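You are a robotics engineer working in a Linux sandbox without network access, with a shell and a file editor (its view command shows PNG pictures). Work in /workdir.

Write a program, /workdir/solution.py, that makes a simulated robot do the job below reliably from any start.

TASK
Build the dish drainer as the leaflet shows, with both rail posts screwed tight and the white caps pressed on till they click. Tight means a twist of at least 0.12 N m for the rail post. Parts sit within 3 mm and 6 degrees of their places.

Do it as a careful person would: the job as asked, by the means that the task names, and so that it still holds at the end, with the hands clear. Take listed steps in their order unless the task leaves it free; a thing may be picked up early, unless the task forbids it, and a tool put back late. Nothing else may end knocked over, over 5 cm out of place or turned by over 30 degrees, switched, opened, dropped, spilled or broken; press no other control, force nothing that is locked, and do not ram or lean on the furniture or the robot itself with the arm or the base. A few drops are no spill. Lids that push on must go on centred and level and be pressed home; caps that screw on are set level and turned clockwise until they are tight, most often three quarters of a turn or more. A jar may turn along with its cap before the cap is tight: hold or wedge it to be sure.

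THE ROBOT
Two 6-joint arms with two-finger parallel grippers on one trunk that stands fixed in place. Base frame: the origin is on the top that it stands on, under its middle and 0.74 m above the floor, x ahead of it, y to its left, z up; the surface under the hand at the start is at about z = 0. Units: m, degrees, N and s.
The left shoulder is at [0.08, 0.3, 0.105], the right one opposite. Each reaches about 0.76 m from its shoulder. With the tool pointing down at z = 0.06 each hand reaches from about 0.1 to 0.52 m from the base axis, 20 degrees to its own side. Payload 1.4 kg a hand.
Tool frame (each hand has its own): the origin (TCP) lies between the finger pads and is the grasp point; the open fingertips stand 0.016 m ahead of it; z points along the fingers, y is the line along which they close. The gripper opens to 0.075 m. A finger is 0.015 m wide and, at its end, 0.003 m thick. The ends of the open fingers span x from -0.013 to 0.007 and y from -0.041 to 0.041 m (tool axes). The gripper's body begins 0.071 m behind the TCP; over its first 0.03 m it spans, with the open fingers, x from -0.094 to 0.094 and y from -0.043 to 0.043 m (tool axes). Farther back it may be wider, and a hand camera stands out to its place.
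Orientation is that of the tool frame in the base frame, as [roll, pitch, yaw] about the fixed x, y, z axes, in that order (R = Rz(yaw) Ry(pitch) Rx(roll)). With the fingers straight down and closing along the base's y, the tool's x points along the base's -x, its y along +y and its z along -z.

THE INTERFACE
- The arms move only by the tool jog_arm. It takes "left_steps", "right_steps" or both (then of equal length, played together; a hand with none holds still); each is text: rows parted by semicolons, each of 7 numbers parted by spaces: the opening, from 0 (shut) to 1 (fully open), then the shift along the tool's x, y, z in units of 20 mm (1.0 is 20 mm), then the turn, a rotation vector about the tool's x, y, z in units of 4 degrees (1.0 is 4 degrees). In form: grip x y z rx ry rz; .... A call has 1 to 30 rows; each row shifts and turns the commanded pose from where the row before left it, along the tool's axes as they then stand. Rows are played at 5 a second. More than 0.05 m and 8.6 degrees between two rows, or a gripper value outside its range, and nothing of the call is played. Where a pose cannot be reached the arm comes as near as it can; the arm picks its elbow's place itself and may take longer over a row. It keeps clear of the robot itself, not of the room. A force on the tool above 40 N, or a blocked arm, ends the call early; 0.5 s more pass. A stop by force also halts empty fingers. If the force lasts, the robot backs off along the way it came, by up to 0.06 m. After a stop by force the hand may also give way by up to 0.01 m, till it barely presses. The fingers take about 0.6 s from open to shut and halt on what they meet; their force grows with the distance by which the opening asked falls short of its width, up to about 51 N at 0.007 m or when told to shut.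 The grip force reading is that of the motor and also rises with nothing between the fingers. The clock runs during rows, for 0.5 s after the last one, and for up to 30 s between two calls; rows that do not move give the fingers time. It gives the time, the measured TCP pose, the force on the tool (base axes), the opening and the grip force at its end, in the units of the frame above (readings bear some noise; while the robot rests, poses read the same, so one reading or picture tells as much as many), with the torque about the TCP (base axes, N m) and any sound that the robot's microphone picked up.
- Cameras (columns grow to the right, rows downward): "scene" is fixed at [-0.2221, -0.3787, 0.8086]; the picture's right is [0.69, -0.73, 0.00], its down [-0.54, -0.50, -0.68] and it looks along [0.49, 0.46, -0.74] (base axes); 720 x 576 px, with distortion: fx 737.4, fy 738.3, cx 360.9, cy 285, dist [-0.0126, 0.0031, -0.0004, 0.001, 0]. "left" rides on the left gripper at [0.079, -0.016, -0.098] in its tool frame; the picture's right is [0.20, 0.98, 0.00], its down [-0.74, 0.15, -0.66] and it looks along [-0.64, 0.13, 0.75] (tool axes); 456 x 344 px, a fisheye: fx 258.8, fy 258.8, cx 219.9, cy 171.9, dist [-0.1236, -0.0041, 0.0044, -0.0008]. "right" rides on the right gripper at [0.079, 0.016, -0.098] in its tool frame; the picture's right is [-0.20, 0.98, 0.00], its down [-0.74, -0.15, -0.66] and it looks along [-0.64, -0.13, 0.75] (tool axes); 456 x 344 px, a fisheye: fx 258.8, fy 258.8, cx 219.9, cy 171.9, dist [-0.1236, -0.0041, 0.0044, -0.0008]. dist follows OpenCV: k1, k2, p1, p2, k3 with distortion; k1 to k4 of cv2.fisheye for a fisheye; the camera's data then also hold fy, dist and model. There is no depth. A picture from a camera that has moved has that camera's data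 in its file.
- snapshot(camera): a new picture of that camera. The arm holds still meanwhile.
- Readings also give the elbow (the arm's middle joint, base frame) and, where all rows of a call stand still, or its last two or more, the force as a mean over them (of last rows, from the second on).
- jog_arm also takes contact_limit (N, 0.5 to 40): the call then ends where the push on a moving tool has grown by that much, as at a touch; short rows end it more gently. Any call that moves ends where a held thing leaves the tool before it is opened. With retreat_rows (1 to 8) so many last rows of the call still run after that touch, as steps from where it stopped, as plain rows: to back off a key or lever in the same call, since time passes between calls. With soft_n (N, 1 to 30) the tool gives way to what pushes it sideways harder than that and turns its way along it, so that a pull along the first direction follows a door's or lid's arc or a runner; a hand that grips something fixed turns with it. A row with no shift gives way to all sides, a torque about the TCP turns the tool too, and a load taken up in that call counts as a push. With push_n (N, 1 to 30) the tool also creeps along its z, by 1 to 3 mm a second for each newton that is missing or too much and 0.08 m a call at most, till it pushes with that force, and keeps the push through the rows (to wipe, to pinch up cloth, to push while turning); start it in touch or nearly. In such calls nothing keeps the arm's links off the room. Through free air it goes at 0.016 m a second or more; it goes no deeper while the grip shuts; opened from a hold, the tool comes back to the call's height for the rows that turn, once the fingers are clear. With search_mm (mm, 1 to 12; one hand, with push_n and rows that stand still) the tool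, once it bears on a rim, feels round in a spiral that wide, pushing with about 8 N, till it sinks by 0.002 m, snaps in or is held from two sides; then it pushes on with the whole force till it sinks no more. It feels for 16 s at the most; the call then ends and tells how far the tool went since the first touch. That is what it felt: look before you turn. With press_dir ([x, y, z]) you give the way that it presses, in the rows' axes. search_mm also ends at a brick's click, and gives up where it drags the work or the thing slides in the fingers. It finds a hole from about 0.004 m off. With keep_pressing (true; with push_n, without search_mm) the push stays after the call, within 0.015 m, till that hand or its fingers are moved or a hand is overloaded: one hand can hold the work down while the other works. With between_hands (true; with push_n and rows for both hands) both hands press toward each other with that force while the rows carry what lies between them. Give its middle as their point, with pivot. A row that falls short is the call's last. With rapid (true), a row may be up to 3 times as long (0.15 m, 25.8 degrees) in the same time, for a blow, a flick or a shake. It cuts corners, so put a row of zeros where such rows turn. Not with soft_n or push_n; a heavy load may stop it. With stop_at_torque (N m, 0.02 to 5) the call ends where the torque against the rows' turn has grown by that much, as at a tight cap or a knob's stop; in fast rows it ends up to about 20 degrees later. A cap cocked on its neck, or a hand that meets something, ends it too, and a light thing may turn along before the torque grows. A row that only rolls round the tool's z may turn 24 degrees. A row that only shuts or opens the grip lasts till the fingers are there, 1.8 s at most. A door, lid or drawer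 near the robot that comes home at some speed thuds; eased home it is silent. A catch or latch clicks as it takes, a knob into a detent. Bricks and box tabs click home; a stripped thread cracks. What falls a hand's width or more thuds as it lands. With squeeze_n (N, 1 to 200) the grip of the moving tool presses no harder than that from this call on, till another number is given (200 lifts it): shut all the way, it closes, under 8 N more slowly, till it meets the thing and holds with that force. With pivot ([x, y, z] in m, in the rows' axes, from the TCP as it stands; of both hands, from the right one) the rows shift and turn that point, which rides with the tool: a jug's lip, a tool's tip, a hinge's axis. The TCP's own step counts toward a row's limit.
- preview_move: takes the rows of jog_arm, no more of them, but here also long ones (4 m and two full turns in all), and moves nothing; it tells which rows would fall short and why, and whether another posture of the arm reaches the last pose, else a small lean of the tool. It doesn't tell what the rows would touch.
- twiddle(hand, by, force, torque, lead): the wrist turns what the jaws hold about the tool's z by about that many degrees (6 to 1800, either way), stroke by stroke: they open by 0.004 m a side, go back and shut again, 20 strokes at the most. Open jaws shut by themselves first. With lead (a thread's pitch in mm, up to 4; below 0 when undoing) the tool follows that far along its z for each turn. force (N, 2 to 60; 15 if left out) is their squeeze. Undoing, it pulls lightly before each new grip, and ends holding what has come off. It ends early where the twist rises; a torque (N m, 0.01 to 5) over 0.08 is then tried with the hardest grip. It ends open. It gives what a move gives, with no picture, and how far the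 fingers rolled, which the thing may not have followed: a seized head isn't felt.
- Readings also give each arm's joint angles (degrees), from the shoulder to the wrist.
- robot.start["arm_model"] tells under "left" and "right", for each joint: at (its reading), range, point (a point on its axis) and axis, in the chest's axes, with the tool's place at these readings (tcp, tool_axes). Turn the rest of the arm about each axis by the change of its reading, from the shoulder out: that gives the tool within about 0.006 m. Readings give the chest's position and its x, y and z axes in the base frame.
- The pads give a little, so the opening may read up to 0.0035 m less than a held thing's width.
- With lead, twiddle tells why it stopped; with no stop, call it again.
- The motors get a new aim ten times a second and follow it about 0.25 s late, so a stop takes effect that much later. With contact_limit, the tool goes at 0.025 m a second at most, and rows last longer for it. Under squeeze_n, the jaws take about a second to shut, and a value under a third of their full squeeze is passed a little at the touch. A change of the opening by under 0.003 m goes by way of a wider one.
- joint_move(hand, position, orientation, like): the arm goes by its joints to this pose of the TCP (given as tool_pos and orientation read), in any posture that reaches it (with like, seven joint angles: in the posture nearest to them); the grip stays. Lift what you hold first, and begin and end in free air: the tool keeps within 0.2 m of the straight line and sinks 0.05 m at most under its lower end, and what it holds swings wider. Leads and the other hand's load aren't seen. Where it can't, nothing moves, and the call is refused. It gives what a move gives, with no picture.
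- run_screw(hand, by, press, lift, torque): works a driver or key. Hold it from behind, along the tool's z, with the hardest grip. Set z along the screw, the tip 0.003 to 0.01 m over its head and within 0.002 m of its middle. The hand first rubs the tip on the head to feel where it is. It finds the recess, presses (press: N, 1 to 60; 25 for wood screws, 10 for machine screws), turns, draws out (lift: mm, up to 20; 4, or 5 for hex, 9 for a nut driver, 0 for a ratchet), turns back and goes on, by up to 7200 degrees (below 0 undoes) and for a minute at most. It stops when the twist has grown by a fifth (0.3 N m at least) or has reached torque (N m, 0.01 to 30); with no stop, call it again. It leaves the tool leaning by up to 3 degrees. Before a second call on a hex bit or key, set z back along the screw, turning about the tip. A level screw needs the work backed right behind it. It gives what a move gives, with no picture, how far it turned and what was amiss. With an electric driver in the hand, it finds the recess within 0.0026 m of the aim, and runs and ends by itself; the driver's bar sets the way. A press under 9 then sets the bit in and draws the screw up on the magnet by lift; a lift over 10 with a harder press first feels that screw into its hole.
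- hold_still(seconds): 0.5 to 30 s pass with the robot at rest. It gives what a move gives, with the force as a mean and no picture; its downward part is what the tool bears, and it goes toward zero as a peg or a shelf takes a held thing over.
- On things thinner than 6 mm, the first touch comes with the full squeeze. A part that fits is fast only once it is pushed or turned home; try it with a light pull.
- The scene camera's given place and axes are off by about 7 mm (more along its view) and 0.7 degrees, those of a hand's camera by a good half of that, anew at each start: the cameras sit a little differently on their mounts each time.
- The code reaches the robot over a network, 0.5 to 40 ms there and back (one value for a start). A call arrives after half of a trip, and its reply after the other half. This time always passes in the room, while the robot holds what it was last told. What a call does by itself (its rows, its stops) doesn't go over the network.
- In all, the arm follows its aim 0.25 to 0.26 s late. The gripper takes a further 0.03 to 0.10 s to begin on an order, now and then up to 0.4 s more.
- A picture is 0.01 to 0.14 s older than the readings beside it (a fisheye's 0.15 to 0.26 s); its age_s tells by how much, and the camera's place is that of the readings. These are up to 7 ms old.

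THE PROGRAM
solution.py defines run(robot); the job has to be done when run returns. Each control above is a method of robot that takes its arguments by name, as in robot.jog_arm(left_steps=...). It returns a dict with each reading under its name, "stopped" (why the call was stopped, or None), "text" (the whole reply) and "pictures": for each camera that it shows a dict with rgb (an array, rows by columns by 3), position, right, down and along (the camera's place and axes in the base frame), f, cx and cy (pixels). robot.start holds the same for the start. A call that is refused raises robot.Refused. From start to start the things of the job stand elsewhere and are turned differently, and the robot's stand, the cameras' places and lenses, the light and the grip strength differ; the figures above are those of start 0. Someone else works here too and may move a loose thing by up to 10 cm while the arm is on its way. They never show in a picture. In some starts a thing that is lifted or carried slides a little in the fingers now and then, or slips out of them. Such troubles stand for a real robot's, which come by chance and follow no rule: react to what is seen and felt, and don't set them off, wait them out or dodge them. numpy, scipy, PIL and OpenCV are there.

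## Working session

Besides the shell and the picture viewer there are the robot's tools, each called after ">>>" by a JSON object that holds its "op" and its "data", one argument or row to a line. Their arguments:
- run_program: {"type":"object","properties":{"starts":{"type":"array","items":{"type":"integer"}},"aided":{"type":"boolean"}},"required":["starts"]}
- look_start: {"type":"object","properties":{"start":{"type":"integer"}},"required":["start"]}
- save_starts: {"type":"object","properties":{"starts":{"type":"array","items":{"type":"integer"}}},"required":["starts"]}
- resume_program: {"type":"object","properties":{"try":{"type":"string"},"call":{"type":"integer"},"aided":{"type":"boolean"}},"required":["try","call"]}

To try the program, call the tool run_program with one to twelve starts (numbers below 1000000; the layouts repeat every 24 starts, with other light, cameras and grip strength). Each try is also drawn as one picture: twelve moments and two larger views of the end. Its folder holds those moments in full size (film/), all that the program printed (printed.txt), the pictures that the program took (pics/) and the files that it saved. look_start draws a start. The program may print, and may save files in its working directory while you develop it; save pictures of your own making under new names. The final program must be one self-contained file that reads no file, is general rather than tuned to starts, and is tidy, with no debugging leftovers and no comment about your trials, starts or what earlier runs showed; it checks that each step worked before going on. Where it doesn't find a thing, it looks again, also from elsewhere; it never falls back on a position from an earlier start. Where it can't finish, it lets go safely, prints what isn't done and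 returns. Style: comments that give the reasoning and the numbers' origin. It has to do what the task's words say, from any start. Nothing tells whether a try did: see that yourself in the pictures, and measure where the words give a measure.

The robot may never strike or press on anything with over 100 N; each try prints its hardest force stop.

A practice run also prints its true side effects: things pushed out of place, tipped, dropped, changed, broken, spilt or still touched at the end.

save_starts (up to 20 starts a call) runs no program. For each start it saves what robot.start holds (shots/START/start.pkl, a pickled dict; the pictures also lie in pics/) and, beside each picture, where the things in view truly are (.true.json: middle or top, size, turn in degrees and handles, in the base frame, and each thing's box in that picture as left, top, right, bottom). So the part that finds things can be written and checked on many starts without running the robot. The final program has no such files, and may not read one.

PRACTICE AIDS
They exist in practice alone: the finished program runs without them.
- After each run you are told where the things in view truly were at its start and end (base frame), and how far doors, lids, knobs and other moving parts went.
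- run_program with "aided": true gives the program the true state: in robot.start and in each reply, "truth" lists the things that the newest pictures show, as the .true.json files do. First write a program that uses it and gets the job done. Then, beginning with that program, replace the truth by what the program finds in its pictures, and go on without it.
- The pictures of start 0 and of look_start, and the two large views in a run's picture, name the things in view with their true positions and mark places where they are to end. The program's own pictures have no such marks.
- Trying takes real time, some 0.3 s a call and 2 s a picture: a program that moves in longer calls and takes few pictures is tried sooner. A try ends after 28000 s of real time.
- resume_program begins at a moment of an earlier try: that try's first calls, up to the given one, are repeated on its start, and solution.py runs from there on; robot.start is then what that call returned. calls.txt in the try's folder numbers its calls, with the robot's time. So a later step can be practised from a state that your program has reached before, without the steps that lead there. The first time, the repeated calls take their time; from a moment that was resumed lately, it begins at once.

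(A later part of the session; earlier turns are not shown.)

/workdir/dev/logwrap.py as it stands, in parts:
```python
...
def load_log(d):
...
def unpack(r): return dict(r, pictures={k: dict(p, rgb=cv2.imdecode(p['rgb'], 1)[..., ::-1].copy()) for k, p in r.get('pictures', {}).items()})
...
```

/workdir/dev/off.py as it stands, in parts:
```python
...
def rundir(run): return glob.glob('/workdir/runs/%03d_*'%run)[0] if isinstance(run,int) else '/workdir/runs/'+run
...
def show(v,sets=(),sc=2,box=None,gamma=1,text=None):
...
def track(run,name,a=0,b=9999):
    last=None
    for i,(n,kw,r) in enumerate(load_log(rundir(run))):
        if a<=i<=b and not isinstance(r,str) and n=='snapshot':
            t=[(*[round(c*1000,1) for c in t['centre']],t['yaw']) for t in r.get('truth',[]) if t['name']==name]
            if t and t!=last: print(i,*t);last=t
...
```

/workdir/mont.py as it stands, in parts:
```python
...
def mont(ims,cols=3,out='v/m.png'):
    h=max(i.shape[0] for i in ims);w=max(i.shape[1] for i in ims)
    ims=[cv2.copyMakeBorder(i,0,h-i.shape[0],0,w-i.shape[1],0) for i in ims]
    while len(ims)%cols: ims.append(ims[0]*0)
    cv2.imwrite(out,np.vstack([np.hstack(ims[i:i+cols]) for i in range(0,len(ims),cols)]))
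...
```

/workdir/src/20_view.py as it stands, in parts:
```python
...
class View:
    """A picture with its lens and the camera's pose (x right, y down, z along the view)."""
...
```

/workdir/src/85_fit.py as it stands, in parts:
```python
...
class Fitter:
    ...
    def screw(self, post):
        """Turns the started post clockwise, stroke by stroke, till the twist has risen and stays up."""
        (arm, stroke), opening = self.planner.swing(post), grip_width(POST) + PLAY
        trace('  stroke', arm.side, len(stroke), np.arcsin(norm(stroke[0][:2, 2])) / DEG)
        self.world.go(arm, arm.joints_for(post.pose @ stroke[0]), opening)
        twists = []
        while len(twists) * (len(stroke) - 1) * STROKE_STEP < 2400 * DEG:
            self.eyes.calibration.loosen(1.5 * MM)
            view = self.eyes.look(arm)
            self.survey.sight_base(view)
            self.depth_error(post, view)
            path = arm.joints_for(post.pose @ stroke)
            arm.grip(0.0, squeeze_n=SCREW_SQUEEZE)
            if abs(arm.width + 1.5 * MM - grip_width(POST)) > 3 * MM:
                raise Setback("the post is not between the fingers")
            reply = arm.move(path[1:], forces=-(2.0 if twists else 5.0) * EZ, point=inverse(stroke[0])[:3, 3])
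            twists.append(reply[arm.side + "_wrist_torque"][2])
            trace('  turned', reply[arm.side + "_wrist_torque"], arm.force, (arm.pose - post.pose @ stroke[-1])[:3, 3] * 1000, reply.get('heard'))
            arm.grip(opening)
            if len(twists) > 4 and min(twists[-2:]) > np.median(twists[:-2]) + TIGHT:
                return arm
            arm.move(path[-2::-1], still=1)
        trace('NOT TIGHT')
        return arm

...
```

>>> {"op": "run_program", "data": {
  "starts": [19,8,3],
  "aided": true
}}

```text
start 19: the program ran to its end; ended at 169 s after 80 calls; force stops 0; side effects: dd cup is still touched; picture: runs/022_start19/film.png
truly, at the start (base frame, m): drainer base middle [0.344, 0.115, 0.014], turned -85.0 degrees; plate peg middle [0.241, 0.374, 0.054], turned -81.0 degrees; plate peg middle [0.286, 0.381, 0.054], turned -81.0 degrees; plate peg middle [0.33, 0.388, 0.054], turned -81.0 degrees; plate peg middle [0.375, 0.395, 0.054], turned -81.0 degrees; plate peg middle [0.419, 0.401, 0.054], turned -81.0 degrees; plate peg middle [0.25, 0.321, 0.054], turned -81.0 degrees; plate peg middle [0.294, 0.327, 0.054], turned -81.0 degrees; plate peg middle [0.339, 0.334, 0.054], turned -81.0 degrees; plate peg middle [0.383, 0.341, 0.054], turned -81.0 degrees; plate peg middle [0.427, 0.348, 0.054], turned -81.0 degrees; glass peg middle [0.428, -0.133, 0.074], turned -127.0 degrees; glass peg middle [0.468, -0.162, 0.074], turned -127.0 degrees; cloth rail middle [0.207, 0.085, 0.008], turned -88.0 degrees; cutlery cup middle [0.193, -0.142, 0.05], turned -136.0 degrees; peg cap middle [0.242, -0.226, 0.011], turned 32.0 degrees
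truly, at the end (base frame, m): drainer base middle [0.344, 0.115, 0.014], turned -85.0 degrees; plate peg middle [0.241, 0.374, 0.054], turned -81.0 degrees; plate peg middle [0.286, 0.381, 0.054], turned -81.0 degrees; plate peg middle [0.33, 0.388, 0.054], turned -81.0 degrees; plate peg middle [0.375, 0.395, 0.054], turned -81.0 degrees; plate peg middle [0.419, 0.401, 0.054], turned -81.0 degrees; plate peg middle [0.25, 0.321, 0.054], turned -81.0 degrees; plate peg middle [0.294, 0.327, 0.054], turned -81.0 degrees; plate peg middle [0.339, 0.334, 0.054], turned -81.0 degrees; plate peg middle [0.383, 0.341, 0.054], turned -81.0 degrees; plate peg middle [0.427, 0.348, 0.054], turned -81.0 degrees; glass peg middle [0.428, -0.133, 0.074], turned -127.0 degrees; glass peg middle [0.468, -0.162, 0.074], turned -127.0 degrees; glass peg middle [0.508, -0.192, 0.074], turned -127.0 degrees; cloth rail middle [0.207, 0.085, 0.008], turned -88.0 degrees; cutlery cup middle [0.382, -0.008, 0.063], turned -142.0 degrees

start 8: the program ran to its end; ended at 124 s after 52 calls; force stops 0; side effects: none; picture: runs/022_start8/film.png
truly, at the start (base frame, m): drainer base middle [0.346, 0.171, 0.014], turned -91.0 degrees; plate peg middle [0.259, 0.492, 0.054], turned -70.0 degrees; plate peg middle [0.301, 0.507, 0.054], turned -70.0 degrees; plate peg middle [0.344, 0.522, 0.054], turned -70.0 degrees; plate peg middle [0.386, 0.537, 0.054], turned -70.0 degrees; plate peg middle [0.428, 0.552, 0.054], turned -70.0 degrees; plate peg middle [0.277, 0.441, 0.054], turned -70.0 degrees; plate peg middle [0.319, 0.456, 0.054], turned -70.0 degrees; plate peg middle [0.362, 0.471, 0.054], turned -70.0 degrees; plate peg middle [0.404, 0.486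, 0.054], turned -70.0 degrees; plate peg middle [0.446, 0.502, 0.054], turned -70.0 degrees; glass peg middle [0.355, -0.071, 0.074], turned -96.0 degrees; glass peg middle [0.405, -0.076, 0.074], turned -96.0 degrees; glass peg middle [0.455, -0.081, 0.074], turned -96.0 degrees; cloth rail middle [0.173, 0.373, 0.008], turned -92.0 degrees; cutlery cup middle [0.107, -0.076, 0.05], turned 165.0 degrees
truly, at the end (base frame, m): drainer base middle [0.346, 0.171, 0.014], turned -91.0 degrees; plate peg middle [0.259, 0.492, 0.054], turned -70.0 degrees; plate peg middle [0.301, 0.507, 0.054], turned -70.0 degrees; plate peg middle [0.344, 0.522, 0.054], turned -70.0 degrees; plate peg middle [0.386, 0.537, 0.054], turned -70.0 degrees; plate peg middle [0.277, 0.441, 0.054], turned -70.0 degrees; plate peg middle [0.319, 0.456, 0.054], turned -70.0 degrees; plate peg middle [0.362, 0.471, 0.054], turned -70.0 degrees; glass peg middle [0.355, -0.071, 0.074], turned -96.0 degrees; glass peg middle [0.405, -0.076, 0.074], turned -96.0 degrees; glass peg middle [0.455, -0.081, 0.074], turned -96.0 degrees; cloth rail middle [0.173, 0.373, 0.008], turned -92.0 degrees; cutlery cup middle [0.258, -0.055, 0.028], turned 92.0 degrees; peg cap middle [0.181, 0.094, 0.011], turned -115.0 degrees; peg cap middle [0.103, 0.172, 0.011], turned -108.0 degrees; rail post middle [0.365, -0.122, 0.084], turned -96.0 degrees

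start 3: the program ran to its end; ended at 286 s after 156 calls; force stops 0; side effects: dd cup is still touched; picture: runs/022_start3/film.png
truly, at the start (base frame, m): drainer base middle [0.392, 0.104, 0.014], turned -90.0 degrees; plate peg middle [0.192, 0.424, 0.054], turned -101.0 degrees; plate peg middle [0.236, 0.415, 0.054], turned -101.0 degrees; plate peg middle [0.28, 0.406, 0.054], turned -101.0 degrees; plate peg middle [0.325, 0.397, 0.054], turned -101.0 degrees; plate peg middle [0.369, 0.388, 0.054], turned -101.0 degrees; plate peg middle [0.182, 0.371, 0.054], turned -101.0 degrees; plate peg middle [0.226, 0.362, 0.054], turned -101.0 degrees; plate peg middle [0.27, 0.353, 0.054], turned -101.0 degrees; plate peg middle [0.314, 0.344, 0.054], turned -101.0 degrees; plate peg middle [0.358, 0.335, 0.054], turned -101.0 degrees; glass peg middle [0.301, -0.109, 0.074], turned -105.0 degrees; glass peg middle [0.349, -0.122, 0.074], turned -105.0 degrees; glass peg middle [0.397, -0.135, 0.074], turned -105.0 degrees; cloth rail middle [0.236, 0.156, 0.008], turned -93.0 degrees; cutlery cup middle [0.14, -0.028, 0.05], turned 151.0 degrees
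truly, at the end (base frame, m): drainer base middle [0.392, 0.105, 0.014], turned -90.0 degrees; plate peg middle [0.236, 0.415, 0.054], turned -101.0 degrees; plate peg middle [0.28, 0.406, 0.054], turned -101.0 degrees; plate peg middle [0.325, 0.397, 0.054], turned -101.0 degrees; plate peg middle [0.369, 0.388, 0.054], turned -101.0 degrees; plate peg middle [0.406, 0.08, 0.058], turned 169.0 degrees; plate peg middle [0.406, 0.12, 0.058], turned 168.0 degrees; plate peg middle [0.314, 0.344, 0.054], turned -101.0 degrees; plate peg middle [0.358, 0.335, 0.054], turned -101.0 degrees; glass peg middle [0.407, 0.04, 0.078], turned -83.0 degrees; glass peg middle [0.349, -0.122, 0.074], turned -105.0 degrees; glass peg middle [0.397, -0.135, 0.074], turned -105.0 degrees; cloth rail middle [0.236, 0.156, 0.008], turned -93.0 degrees; cutlery cup middle [0.135, -0.027, 0.055], turned 139.0 degrees; peg cap middle [0.225, -0.161, 0.011], turned 32.0 degrees; peg cap middle [0.147, -0.11, 0.011], turned 113.0 degrees
```

```bash
cd /workdir && for s in 3 19 8; do echo == $s; grep -v -e 'holder' -e turned -e moved -e 'offer side' -e '   base' -e eased -e '  at ' -e '~~~' -e File -e '\^\^' runs/022_start$s/out.txt | awk -v s=$s 's!=3 || !/ end /' | cut -c1-190 | head -62; done
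```

```text
== 3
[46] leaflet [0.48 0.09 0.  ] 0.06 0.67
[46]   guess cloth rail 0.77 0.97 [223.63 157.19]
[46]   guess cutlery cup 0.20 0.83 [126.32 -27.57]
[46]   guess cap 0.30 0.97 [100.88  77.94]
[46]   guess cap 0.30 0.96 [ 134.15 -109.38]
[46]   guess cap 0.29 0.96 [ 211.88 -161.09]
[46] cutlery cup left pitch 26.00 cost 0.97 [126.31 -27.59  50.02] to [409.8  -15.45  60.  ] t 78.90
[49]   part 0.25 [137.09 -23.71  50.02] [ 0.03 -0.01]
[49] NO PART
[49] plate peg left pitch 18.00 cost 0.94 [212.17 363.99  53.6 ] to [394.31  81.47  57.5 ] t 114.50
[51]   part 0.92 [213.46 366.68  53.64] [-0.01  0.06]
[52]   tips 71.60 [ 2.4 -0.9  1.5]
[53]   gripped 10.60 54.10
[56]   held 0.83 [1.68 1.08 0.39] [-0.    0.15 -0.75]
[59]   give 4.13 3.53  ('plate peg', 0.058, [[0.392, 0.105, 0.014]])
[62] F 1 -0.08 3.10 stretch 3.01 1.02 0.06  | pulled 9.87 -2.90 (0.067, [[0.392, 0.105, 0.014]])
[65] F 4 -2.16 8.60 stretch 26.23 2.05 0.06  | pulled 11.16 -2.70 (0.068, [[0.392, 0.105, 0.014]])
[68] F 8 -3.04 13.10 stretch 41.14 3.17 0.06  | pulled 9.19 -3.10 (0.066, [[0.392, 0.105, 0.014]])
[71] F 12 -3.99 17.50 stretch 55.53 4.32 0.06  | pulled 10.47 -2.40 (0.068, [[0.392, 0.105, 0.014]])
[74] F 16 -5.07 19.00 stretch 69.41 5.38 0.06  | pulled 10.02 -2.00 (0.067, [[0.392, 0.105, 0.014]])
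[77] F 22 -7.96 24.30 stretch 88.46 6.47 0.06  | pulled 11.88 -3.10 (0.069, [[0.392, 0.105, 0.014]])
[80]   seated 0.76 [-0.08  0.02 -0.46] [0.06 0.07]
[80] plate peg left pitch 18.00 cost 1.05 [256.93 357.99  53.65] to [394.37 122.23  57.5 ] t 165.50
[83]   part 0.79 [257.01 357.16  53.71] [-0.06  0.07]
[84]   tips 73.15 [0.9 1.2 1.8]
[85]   gripped 10.60 54.20
[88]   held 0.89 [0.86 1.35 0.31] [-0.    0.09 -0.86]
[94]   held 0.84 [-0.23  0.22  0.14] [-0.   -0.05 -0.12]
[97]   give 3.66 3.12  ('plate peg', 0.058, [[0.392, 0.105, 0.014]])
[100] F 1 -0.47 2.10 stretch 3.21 1.15 0.06  | pulled 10.42 -1.30 (0.067, [[0.392, 0.105, 0.014]])
[103] F 4 -1.38 2.40 stretch 12.98 1.62 0.06  | pulled 10.33 -2.40 (0.067, [[0.392, 0.105, 0.014]])
[106] F 8 -2.05 8.70 stretch 26.60 2.37 0.06  | pulled 8.58 -3.30 (0.066, [[0.392, 0.105, 0.014]])
[109] F 12 -3.72 15.70 stretch 49.47 3.70 0.06  | pulled 11.10 -3.30 (0.068, [[0.392, 0.105, 0.014]])
[112] F 16 -5.00 20.20 stretch 62.73 4.84 0.06  | pulled 11.57 -1.60 (0.069, [[0.392, 0.105, 0.014]])
[115] F 22 -7.60 24.80 stretch 79.44 6.29 0.06  | pulled 10.09 -3.50 (0.067, [[0.392, 0.105, 0.014]])
[118]   seated 0.84 [-0.1  -0.02 -0.85] [0.11 0.02]
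[118] glass peg left pitch 26.00 cost 0.96 [ 288.18 -108.89   73.61] to [396.14  43.08  77.5 ] t 224.70
[121]   part 0.57 [ 288.85 -106.8    73.64] [0.11 0.03]
[122]   tips 106.46 [ 3.8 -5.7  2.5]
[123]   gripped 10.60 54.50
[126]   held 0.87 [0.6  1.49 0.06] [-0.    0.02 -0.58]
[129]   give 5.14 4.53  ('glass peg', 0.078, [[0.392, 0.105, 0.014]])
[132] F 1 -0.13 4.00 stretch 3.93 1.18 0.08  | pulled 7.83 -2.10 (0.085, [[0.392, 0.105, 0.014]])
[135] F 4 -2.13 8.60 stretch 29.65 2.31 0.08  | pulled 8.72 -3.40 (0.087, [[0.392, 0.105, 0.014]])
[138] F 8 -3.16 12.80 stretch 49.75 3.47 0.08  | pulled 8.90 -4.10 (0.087, [[0.392, 0.105, 0.014]])
[141] F 12 -4.32 17.10 stretch 67.76 5.04 0.08  | pulled 10.14 -3.40 (0.088, [[0.392, 0.105, 0.014]])
[144] F 16 -4.51 16.10 stretch 73.58 7.58 0.08  | pulled 9.19 -2.50 (0.086, [[0.392, 0.105, 0.014]])
[147] F 22 -7.66 19.30 stretch 97.71 10.95 0.08  | pulled 8.97 -2.40 (0.086, [[0.392, 0.105, 0.014]])
[150]   seated 0.88 [-0.06 -0.01 -0.35] [0.18 0.05]
[150] cap left pitch 18.00 cost 3.04 [100.88  77.94   9.01] to [395.44  42.34 142.  ] t 273.60
[153]   part 0.86 [100.71  78.23   9.01] [0.01 0.  ]
[154]   tips 42.51 [-3.3  7.1 24. ]
[155]   gripped 8.80 54.10
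Traceback (most recent call last):
<run_path>.Setback: the cap is not between the fingers
real 446 cpu 16
== 19
[46] leaflet [0.48 0.2  0.  ] -0.01 0.70
[46]   guess cloth rail 0.78 0.94 [201.64  80.56]
[46]   guess cutlery cup 0.22 0.79 [ 188.29 -147.78]
[46]   guess cutlery cup 0.12 0.48 [ 239.3  -390.82]
[46]   guess cutlery cup 0.10 0.42 [ 259.03 -446.09]
[46]   guess cutlery cup 0.08 0.58 [ 357.17 -357.13]
[46]   guess cutlery cup 0.06 0.38 [ 226.18 -277.52]
[46]   guess cutlery cup 0.06 0.38 [ 312.65 -451.02]
[46]   guess cap 0.39 0.98 [136.62 202.55]
[46]   guess cap 0.35 0.94 [ 238.03 -230.93]
[46]   guess cap 0.35 0.97 [101.24  80.16]
[46] cutlery cup right pitch 18.00 cost 0.95 [ 188.28 -147.79   49.99] to [381.38  -6.82  60.  ] t 102.10
[48]   part 0.82 [ 190.52 -145.95   49.94] [0.01 0.07]
[49]   tips 76.41 [1.5 1.3 2.2]
[50]   gripped 55.00 60.20
[52]     end [-2.43 -0.34 15.87] [5.89 0.07] [-5.09  0.08  0.5 ]
[53]   held 0.79 [ 1.7  -0.72 -0.35] [-0.    0.06 -0.62]
[54]     end [-0.58  0.38  0.44] [5.9  0.04] [-2.26  0.1   0.5 ]
[55]     end [10.22  1.2  -8.79] [ 4.2  -0.02] [-6.14  0.48  0.1 ]
[56]     end [ 12.34  -0.96 -15.59] [-2.37  0.27] [3.19 0.21 1.8 ]
[58]     end [-5.84 -0.19 12.21] [5.82 0.25] [-5.82  1.17  1.3 ]
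[59]   held 0.37 [ 2.3   1.69 -0.2 ] [ 0.   -0.21 -0.76]
[60]     end [-4.48  1.17 -1.01] [ 5.71 -0.24] [-4.54  1.4   4.3 ]
[61]     end [ 13.02   0.23 -10.35] [3.68 0.17] [-7.62  0.47  1.1 ]
[62]     end [ 12.68  -2.2  -15.76] [-2.02  0.32] [ 2.6  -0.47  4.1 ]
[64]     end [-2.93  2.12 13.19] [5.75 0.16] [-6.06  0.66  1.5 ]
[65]   held 0.47 [ 1.5   2.   -0.37] [ 0.  -0.3 -0.9]
[66]     end [-1.86  3.02 -1.18] [ 5.61 -0.12] [-4.39 -0.11  3.2 ]
[67]     end [14.03  0.39 -8.46] [3.69 0.47] [-6.15  0.17  1.2 ]
[68]     end [ 12.89  -1.66 -15.79] [-2.51  0.62] [5.02 0.02 4.7 ]
[70]     end [-3.64 -3.53 13.38] [5.83 0.05] [-5.4   1.14  1.1 ]
[71]   held 0.37 [ 1.82  1.31 -0.01] [ 0.   -0.12 -0.45]
[72]     end [-3.3  -3.43 -0.59] [5.92 0.02] [-4.93  0.63  2.3 ]
[73]     end [13.71 -0.07 -9.9 ] [ 3.71 -0.22] [-7.1   1.21  1.4 ]
[74]     end [ 13.42  -0.73 -15.78] [-2.52 -0.36] [3.59 1.27 3.2 ]
[76]     end [-8.2  -0.1  13.24] [5.82 0.11] [-6.6  -0.34  0.5 ]
[77]   held 0.37 [ 2.95  2.41 -0.  ] [ 0.   -0.05 -1.31]
[78]     end [-7.48 -0.37 -0.33] [6.   0.07] [-4.69  1.13  3.8 ]
[79]     end [ 14.07   0.17 -10.92] [3.33 0.17] [-7.65  1.55  0.7 ]
[80]     end [ 13.74  -1.85 -15.74] [-2.6   0.04] [1.06 0.02 3.6 ]
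Traceback (most recent call last):
<run_path>.Setback: DID NOT GO IN
real 259 cpu 14
== 8
[45] leaflet [0.47 0.19 0.  ] -0.49 0.67
[45]   guess cloth rail 0.85 0.97 [167.41 378.15]
[45]   guess cutlery cup 0.20 0.75 [102.95 -76.11]
[45]   guess cutlery cup 0.09 0.40 [ 236.15 -260.09]
[45]   guess cutlery cup 0.06 0.44 [ 253.39 -314.44]
[45]   guess cutlery cup 0.06 0.63 [ 455.15 -446.53]
[45]   guess cutlery cup 0.06 0.61 [ 504.55 -445.85]
[45]   guess cutlery cup 0.05 0.55 [ 461.2  -350.62]
[45]   guess cap 0.32 0.95 [ 98.45 174.22]
[45]   guess cap 0.31 0.99 [176.09  97.16]
[45]   guess cap 0.30 0.92 [55.54 87.88]
[45] cutlery cup left pitch 18.00 cost 0.90 [102.94 -76.12  50.01] to [369.96  52.64  60.  ] t 81.20
[48]   part 0.78 [105.93 -76.11  50.18] [0.03 0.03]
[49]   tips 77.01 [-0.3 -0.2  1.7]
[50]   gripped 55.20 58.20
Traceback (most recent call last):
<run_path>.Setback: the left arm was held up (stopped in row 9 (left hand): the held thing left the tool; the commanded pose is now the measured one)
real 163 cpu 12
```

```bash
cd /workdir
cat > /tmp/e.py <<'E'
exec(open('/workdir/dev/off.py').read())
ims=[]
for run,sel in (('022_start3',[49]),('022_start8',[48]),('022_start19',[59])):
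    log=load_log(rundir(run))
    for i in sel:
        n,kw,r=log[i]; ims.append(show(View(list(unpack(r)['pictures'].values())[0]),sc=1.15,text=f"{run} {i} {kw['camera']}",gamma=0.8))
mont(ims,3)
log=load_log(rundir('022_start8'))
for i in (49,50,51,52):
    r=log[i][2];print(i,r['clock'],r['left_tool_pos'],r['left_gripper_width'],r['left_gripper_force'],[(t['centre']) for t in r['truth'] if 'cup' in t['name']],r.get('heard'),len(log[i][1]['left_steps'].split(';')))
print(log[52][1]['left_steps'].split(';')[:10]);print(log[52][2]['text'][-400:])
E
python3 /tmp/e.py | cut -c1-900
```

```text
49 118.0 [0.1035, -0.0741, 0.0958] 0.0743 0.0 [[0.107, -0.076, 0.05]] None 10
50 119.8 [0.1033, -0.0742, 0.0962] 0.0552 58.2 [[0.107, -0.076, 0.05]] None 3
51 121.5 [0.1032, -0.0746, 0.1169] 0.0552 57.9 [[0.107, -0.077, 0.07]] None 5
52 123.9 [0.2935, 0.0031, 0.1582] 0.0 34.2 [[0.258, -0.055, 0.028]] None 15
['0.00000 0.09931 1.14591 0.07020 -0.09765 -0.15039 -0.56378', '0.00000 -0.06154 1.51660 -0.38394 -0.37194 -0.36083 -0.91763', '0.00000 -0.04781 1.53528 -0.39786 -0.40610 -0.36605 -0.91990', '0.00000 -0.03449 1.53382 -0.40643 -0.43495 -0.36646 -0.90843', '0.00000 -0.02118 1.53224 -0.41503 -0.46387 -0.36625 -0.89665', '0.00000 -0.00789 1.53049 -0.42366 -0.49287 -0.36540 -0.88454', '0.00000 0.02994 1.53847 -0.29008 -0.55163 -0.19318 -1.01542', '0.00000 -0.04727 1.58690 0.34037 -0.51441 0.50226 -1.13855', '0.00000 -0.06147 1.47099 0.24403 -0.48514 0.15935 -1.34764', '0.00000 -0.16361 1.09590 0.26719 -0.33929 -0.03003 -0.72895']
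9
right_gripper_force: 0.0
right_joint angles: [-0.3, -25.1, 0.0, 75.4, 79.8, 89.8, -0.4]
right_elbow: [-0.0318, -0.3002, 0.3441]
left joints allow a turn about the tool's z of: [120.0, -120.0]
chest position: [-0.0, -0.0002, 0.1049]
chest axes: [[1.0, 0.0, 0.0], [0.0, 1.0, 0.0], [0.0, 0.0, 1.0]]
stopped in row 9 (left hand): the held thing left the tool; the commanded pose is now the measured one
```

View /workdir/v/m.png

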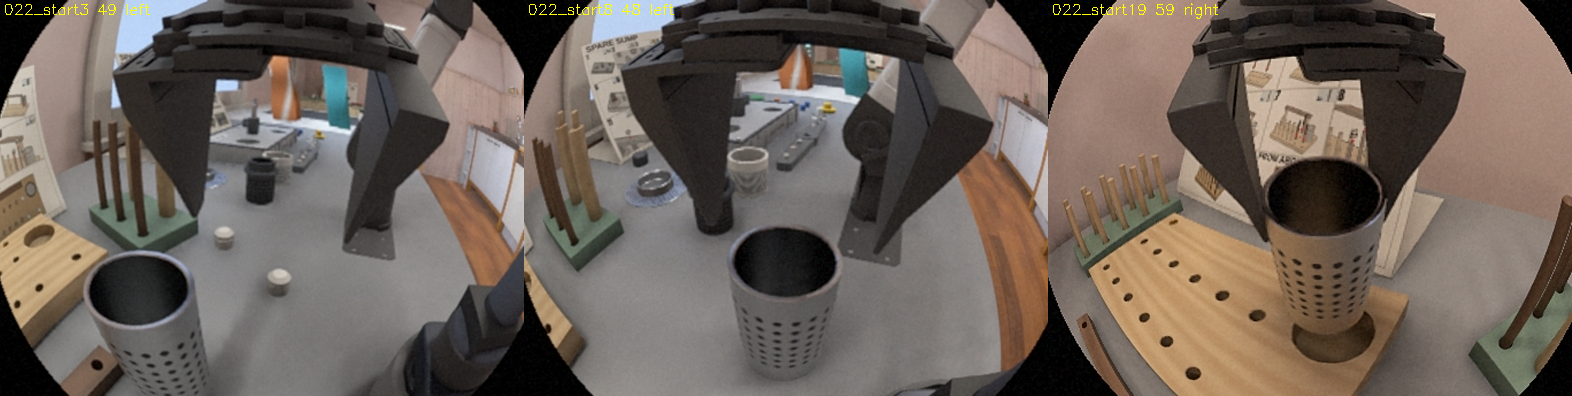

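```bash
cd /workdir && cat > /tmp/e.py <<'E'
exec(open('/workdir/dev/off.py').read())
track('022_start3','cutlery cup')
log=load_log(rundir('022_start3'))
print([(i,log[i][0],[t['centre'] for t in log[i][2].get('truth',[]) if 'cup' in t['name']]) for i in range(36,50)])
E
python3 /tmp/e.py | cut -c1-1200; cat dev/mock.py
```

```text
5 (140.0, -28.0, 50.0, 151.0)
49 (183.0, 28.0, 50.0, 152.0)
153 (136.0, 35.0, 54.0, 156.0)
[(36, 'snapshot', [[0.14, -0.028, 0.05]]), (37, 'jog_arm', [[0.14, -0.028, 0.05]]), (38, 'jog_arm', [[0.14, -0.028, 0.05]]), (39, 'snapshot', [[0.14, -0.028, 0.05]]), (40, 'jog_arm', [[0.14, -0.028, 0.05]]), (41, 'snapshot', [[0.14, -0.028, 0.05]]), (42, 'jog_arm', [[0.14, -0.028, 0.05]]), (43, 'snapshot', [[0.14, -0.028, 0.05]]), (44, 'jog_arm', [[0.14, -0.028, 0.05]]), (45, 'jog_arm', [[0.14, -0.028, 0.05]]), (46, 'snapshot', [[0.14, -0.028, 0.05]]), (47, 'jog_arm', [[0.14, -0.028, 0.05]]), (48, 'jog_arm', [[0.183, 0.028, 0.05]]), (49, 'snapshot', [[0.183, 0.028, 0.05]])]
class Mock:
    """Ideal kinematic robot (pictures are the start's)."""
    class Refused(Exception): pass
    def __init__(s,n):
        s.start=pickle.load(open(f'/workdir/shots/{n}/start.pkl','rb'));s.st={k:v for k,v in s.start.items() if k!='pictures'};s.st.update(stopped=None,text='');s.log=[0]
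        s.T={h:pose(s.st[h+'_tool_pos'],Rotation.from_euler('xyz',s.st[h+'_orientation'],degrees=True).as_matrix()) for h in('left','right')}
        s.arm={h:Arm(s,h) for h in s.T};s.q={h:a.q.copy() for h,a in s.arm.items()}
    def rep(s,dt):
        s.st['clock']+=dt;s.log.append(0)
        for h in s.T:
            T=s.arm[h].frames(s.q[h])[-1]
            s.st[h+'_tool_pos']=T[:3,3].tolist();s.st[h+'_orientation']=Rotation.from_matrix(T[:3,:3]).as_euler('xyz',degrees=True).tolist()
        return dict(s.st)
    def pull(s,h): a=s.arm[h].solve(s.T[h]);s.q[h]=np.clip(s.q[h],a-FRICTION,a+FRICTION)
    def jog_arm(s,**kw):
        for h in s.T:
            if h+'_steps' in kw:
                rows=kw[h+'_steps'].split(';')
                for row in rows:
                    v=np.array(row.split(),float);s.T[h]=s.T[h]@nudge(np.r_[v[1:4]*.02,v[4:]*4*DEG]);s.st[h+'_gripper_width']=v[0]*.075;s.pull(h)
        return s.rep(.5+.2*len(rows))
    def joint_move(s,hand,position,orientation):
        s.T[hand]=pose(position,Rotation.from_euler('xyz',orientation,degrees=True).as_matrix());s.pull(hand);return s.rep(1)
    def snapshot(s,camera): s.rep(0);s.snaps=getattr(s,'snaps',0)+1;return dict(pictures=s.start['pictures'])
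```

```bash
cd /workdir && cat > /tmp/e.py <<'E'
exec(open('/workdir/dev/off.py').read())
for s in (0,1,9,13):
    log=load_log(rundir('020_start%d'%s));txt=open(rundir('020_start%d'%s)+'/out.txt').read().split('\n')
    ks=[int(l[1:l.index(']')]) for l in txt if 'turned' in l]
    o=[]
    for k in ks:
        side=list(log[k][1])[0].split('_')[0]
        if log[k+2][0]=='jog_arm': o.append('%d/%d'%(100*log[k][2][side+'_wrist_torque'][2],100*log[k+2][2][side+'_wrist_torque'][2]))
    print(s,*o)
    print('  ',*['%s:%s'%(l.split()[2][1:],l.split('[')[2].split(']')[0].split()[2]) for l in txt if 'seated' in l])
E
python3 /tmp/e.py | cut -c1-700
```

```text
0 7/-4 7/-7 4/-6 9/-4 5/-12 6/-9 5/-5 8/-11 5/-9 8/-5 4/-5 5/-6 6/-7 8/-3 7/-7 11/-11 32/-8 6/-5 5/-5 3/-6 5/-3 8/-6 6/-6 8/-5 7/-8 6/-3 10/-8 8/-2 8/-8 9/-5 6/-3 5/-3 41/-5
   .23:-5.16 .67:9.28 .53:10.64 .67:10.19 .60:10.36 .28:-4.82 .25:-5.53 .21:-6.06 .22:11.04 .12:-5.81 .22:-8.66 .16:-8.01 .18:-7.96 .16:-8.58 .18:-7.84 .19:-8.24 .18:-8.01 .16:-7.87 .10:-1.02 .73:5.76 .88:4.56 .85:4.74 .88:4.26 .85:3.55 .90:3.48 .87:2.95 .85:2.49 .90:2.77 .88:2.24 .85:1.91 .88:1.77 .88:1.35 .88:1.01 .87:0.36 .92:0.6 .89:-0.36 .92:0.33
1 8/-8 6/-6 5/-3 5/-6 6/-7 8/-6 7/-6 9/-5 8/-8 5/-5 45/-7 8/-6 7/-6 7/-5 9/-6 9/-11 6/-4 4/-2 6/-5 7/-5 11/-3 47/-9
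   .90:5.43 .85:4.23 .88:3.7 .90:3.7 .82:2.59 .87:2.11 .75:1.58 .78:1.45 .82:1.08 .78:0.92 .82:-0.06 .82:-0.22 .77:-0.41 .83:6.1 .83:4.63 .88:4.4 .87:3.94 .82:3.49 .75:2.52 .82:2.17 .85:2.25 .83:1.79 .82:1.1 .87:0.91 .78:-0.32 .83:-0.21 .70:0.27
9 8/-7 7/-9 5/-9 2/-6 2/-7 6/-8 6/-6 9/-8 10/-4 4/-6 3/-11 8/-8 5/-6 9/-9 5/-6 8/-8 9/-5 10/-4 5/-8 28/-5 9/-9 10/-5 10/-8 4/-8 9/-7 9/-8 9/-5 11/-8 8/-7 8/-7 8/-1 7/-10 9/-6 11/-2 36/-5
   .69:6.36 .60:7.15 .48:6.67 .53:6.85 .57:6.02 .69:8.11 .49:8.01 .55:8.46 .53:7.45 .61:8.67 .51:9.34 .64:7.98 .55:9.79 .49:10.56 .43:10.56 .45:12.53 .51:12.87 .49:13.91 .57:14.09 .48:13.83 .35:-1.4 .45:-5.94 .83:6.24 .70:4.76 .90:4.7 .80:4.05 .85:3.94 .82:3.3 .90:3.6 .85:2.86 .87:2.36 .85:2.24 .92:1.47 .82:1.2 .82:1.49 .87:0.8 .88:0.89 .83:0.22 .92:0.76
13 3/-4 12/-5 3/-2 9/-5 10/-7 9/-4 6/-8 4/-4 3/-7 7/-5 4/-3 31/-3 2/-6 8/-4 5/-8 5/-1 8/-4 5/-5 6/-2 9/-5 3/-7 5/-1 37/-4
   .85:6.03 .85:4.87 .85:4.66 .88:4.35 .83:4.06 .75:4.44 .87:2.61 .85:3.32 .83:2.24 .82:2.39 .87:1.44 .82:0.81 .78:1.32 .89:0.81 .86:5.94 .85:5.28 .80:4.16 .76:3.95 .84:3.48 .86:3.14 .81:2.74 .82:1.73 .79:1.25 .80:0.49 .79:0.37 .83:0.49 .81:0.82
```

```bash
cd /workdir && wc -l src/*.py dev/*.py && cat build.sh
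```

```text
    92 src/10_geom.py
   151 src/20_view.py
   273 src/30_arm.py
   150 src/40_base.py
   140 src/50_parts.py
   181 src/60_world.py
   194 src/70_find.py
   121 src/75_survey.py
   187 src/80_plan.py
   185 src/85_fit.py
    69 src/90_job.py
    46 dev/e1.py
     9 dev/e2.py
    16 dev/e3.py
    21 dev/e4.py
    37 dev/e5.py
    32 dev/e6.py
    12 dev/e7.py
    17 dev/e8.py
     6 dev/ed.py
    56 dev/fing.py
    22 dev/fric.py
    69 dev/h.py
    11 dev/j1.py
    28 dev/j2.py
    85 dev/logwrap.py
    24 dev/mock.py
    39 dev/mw.py
    96 dev/off.py
    17 dev/p1.py
     7 dev/s1.py
    28 dev/sv.py
  2421 total
#!/bin/sh
cd /workdir; if [ -n "$1" ]; then cat src/*.py dev/logwrap.py "$@" > solution.py; else cat src/*.py > solution.py; fi; python3 -m py_compile solution.py
```

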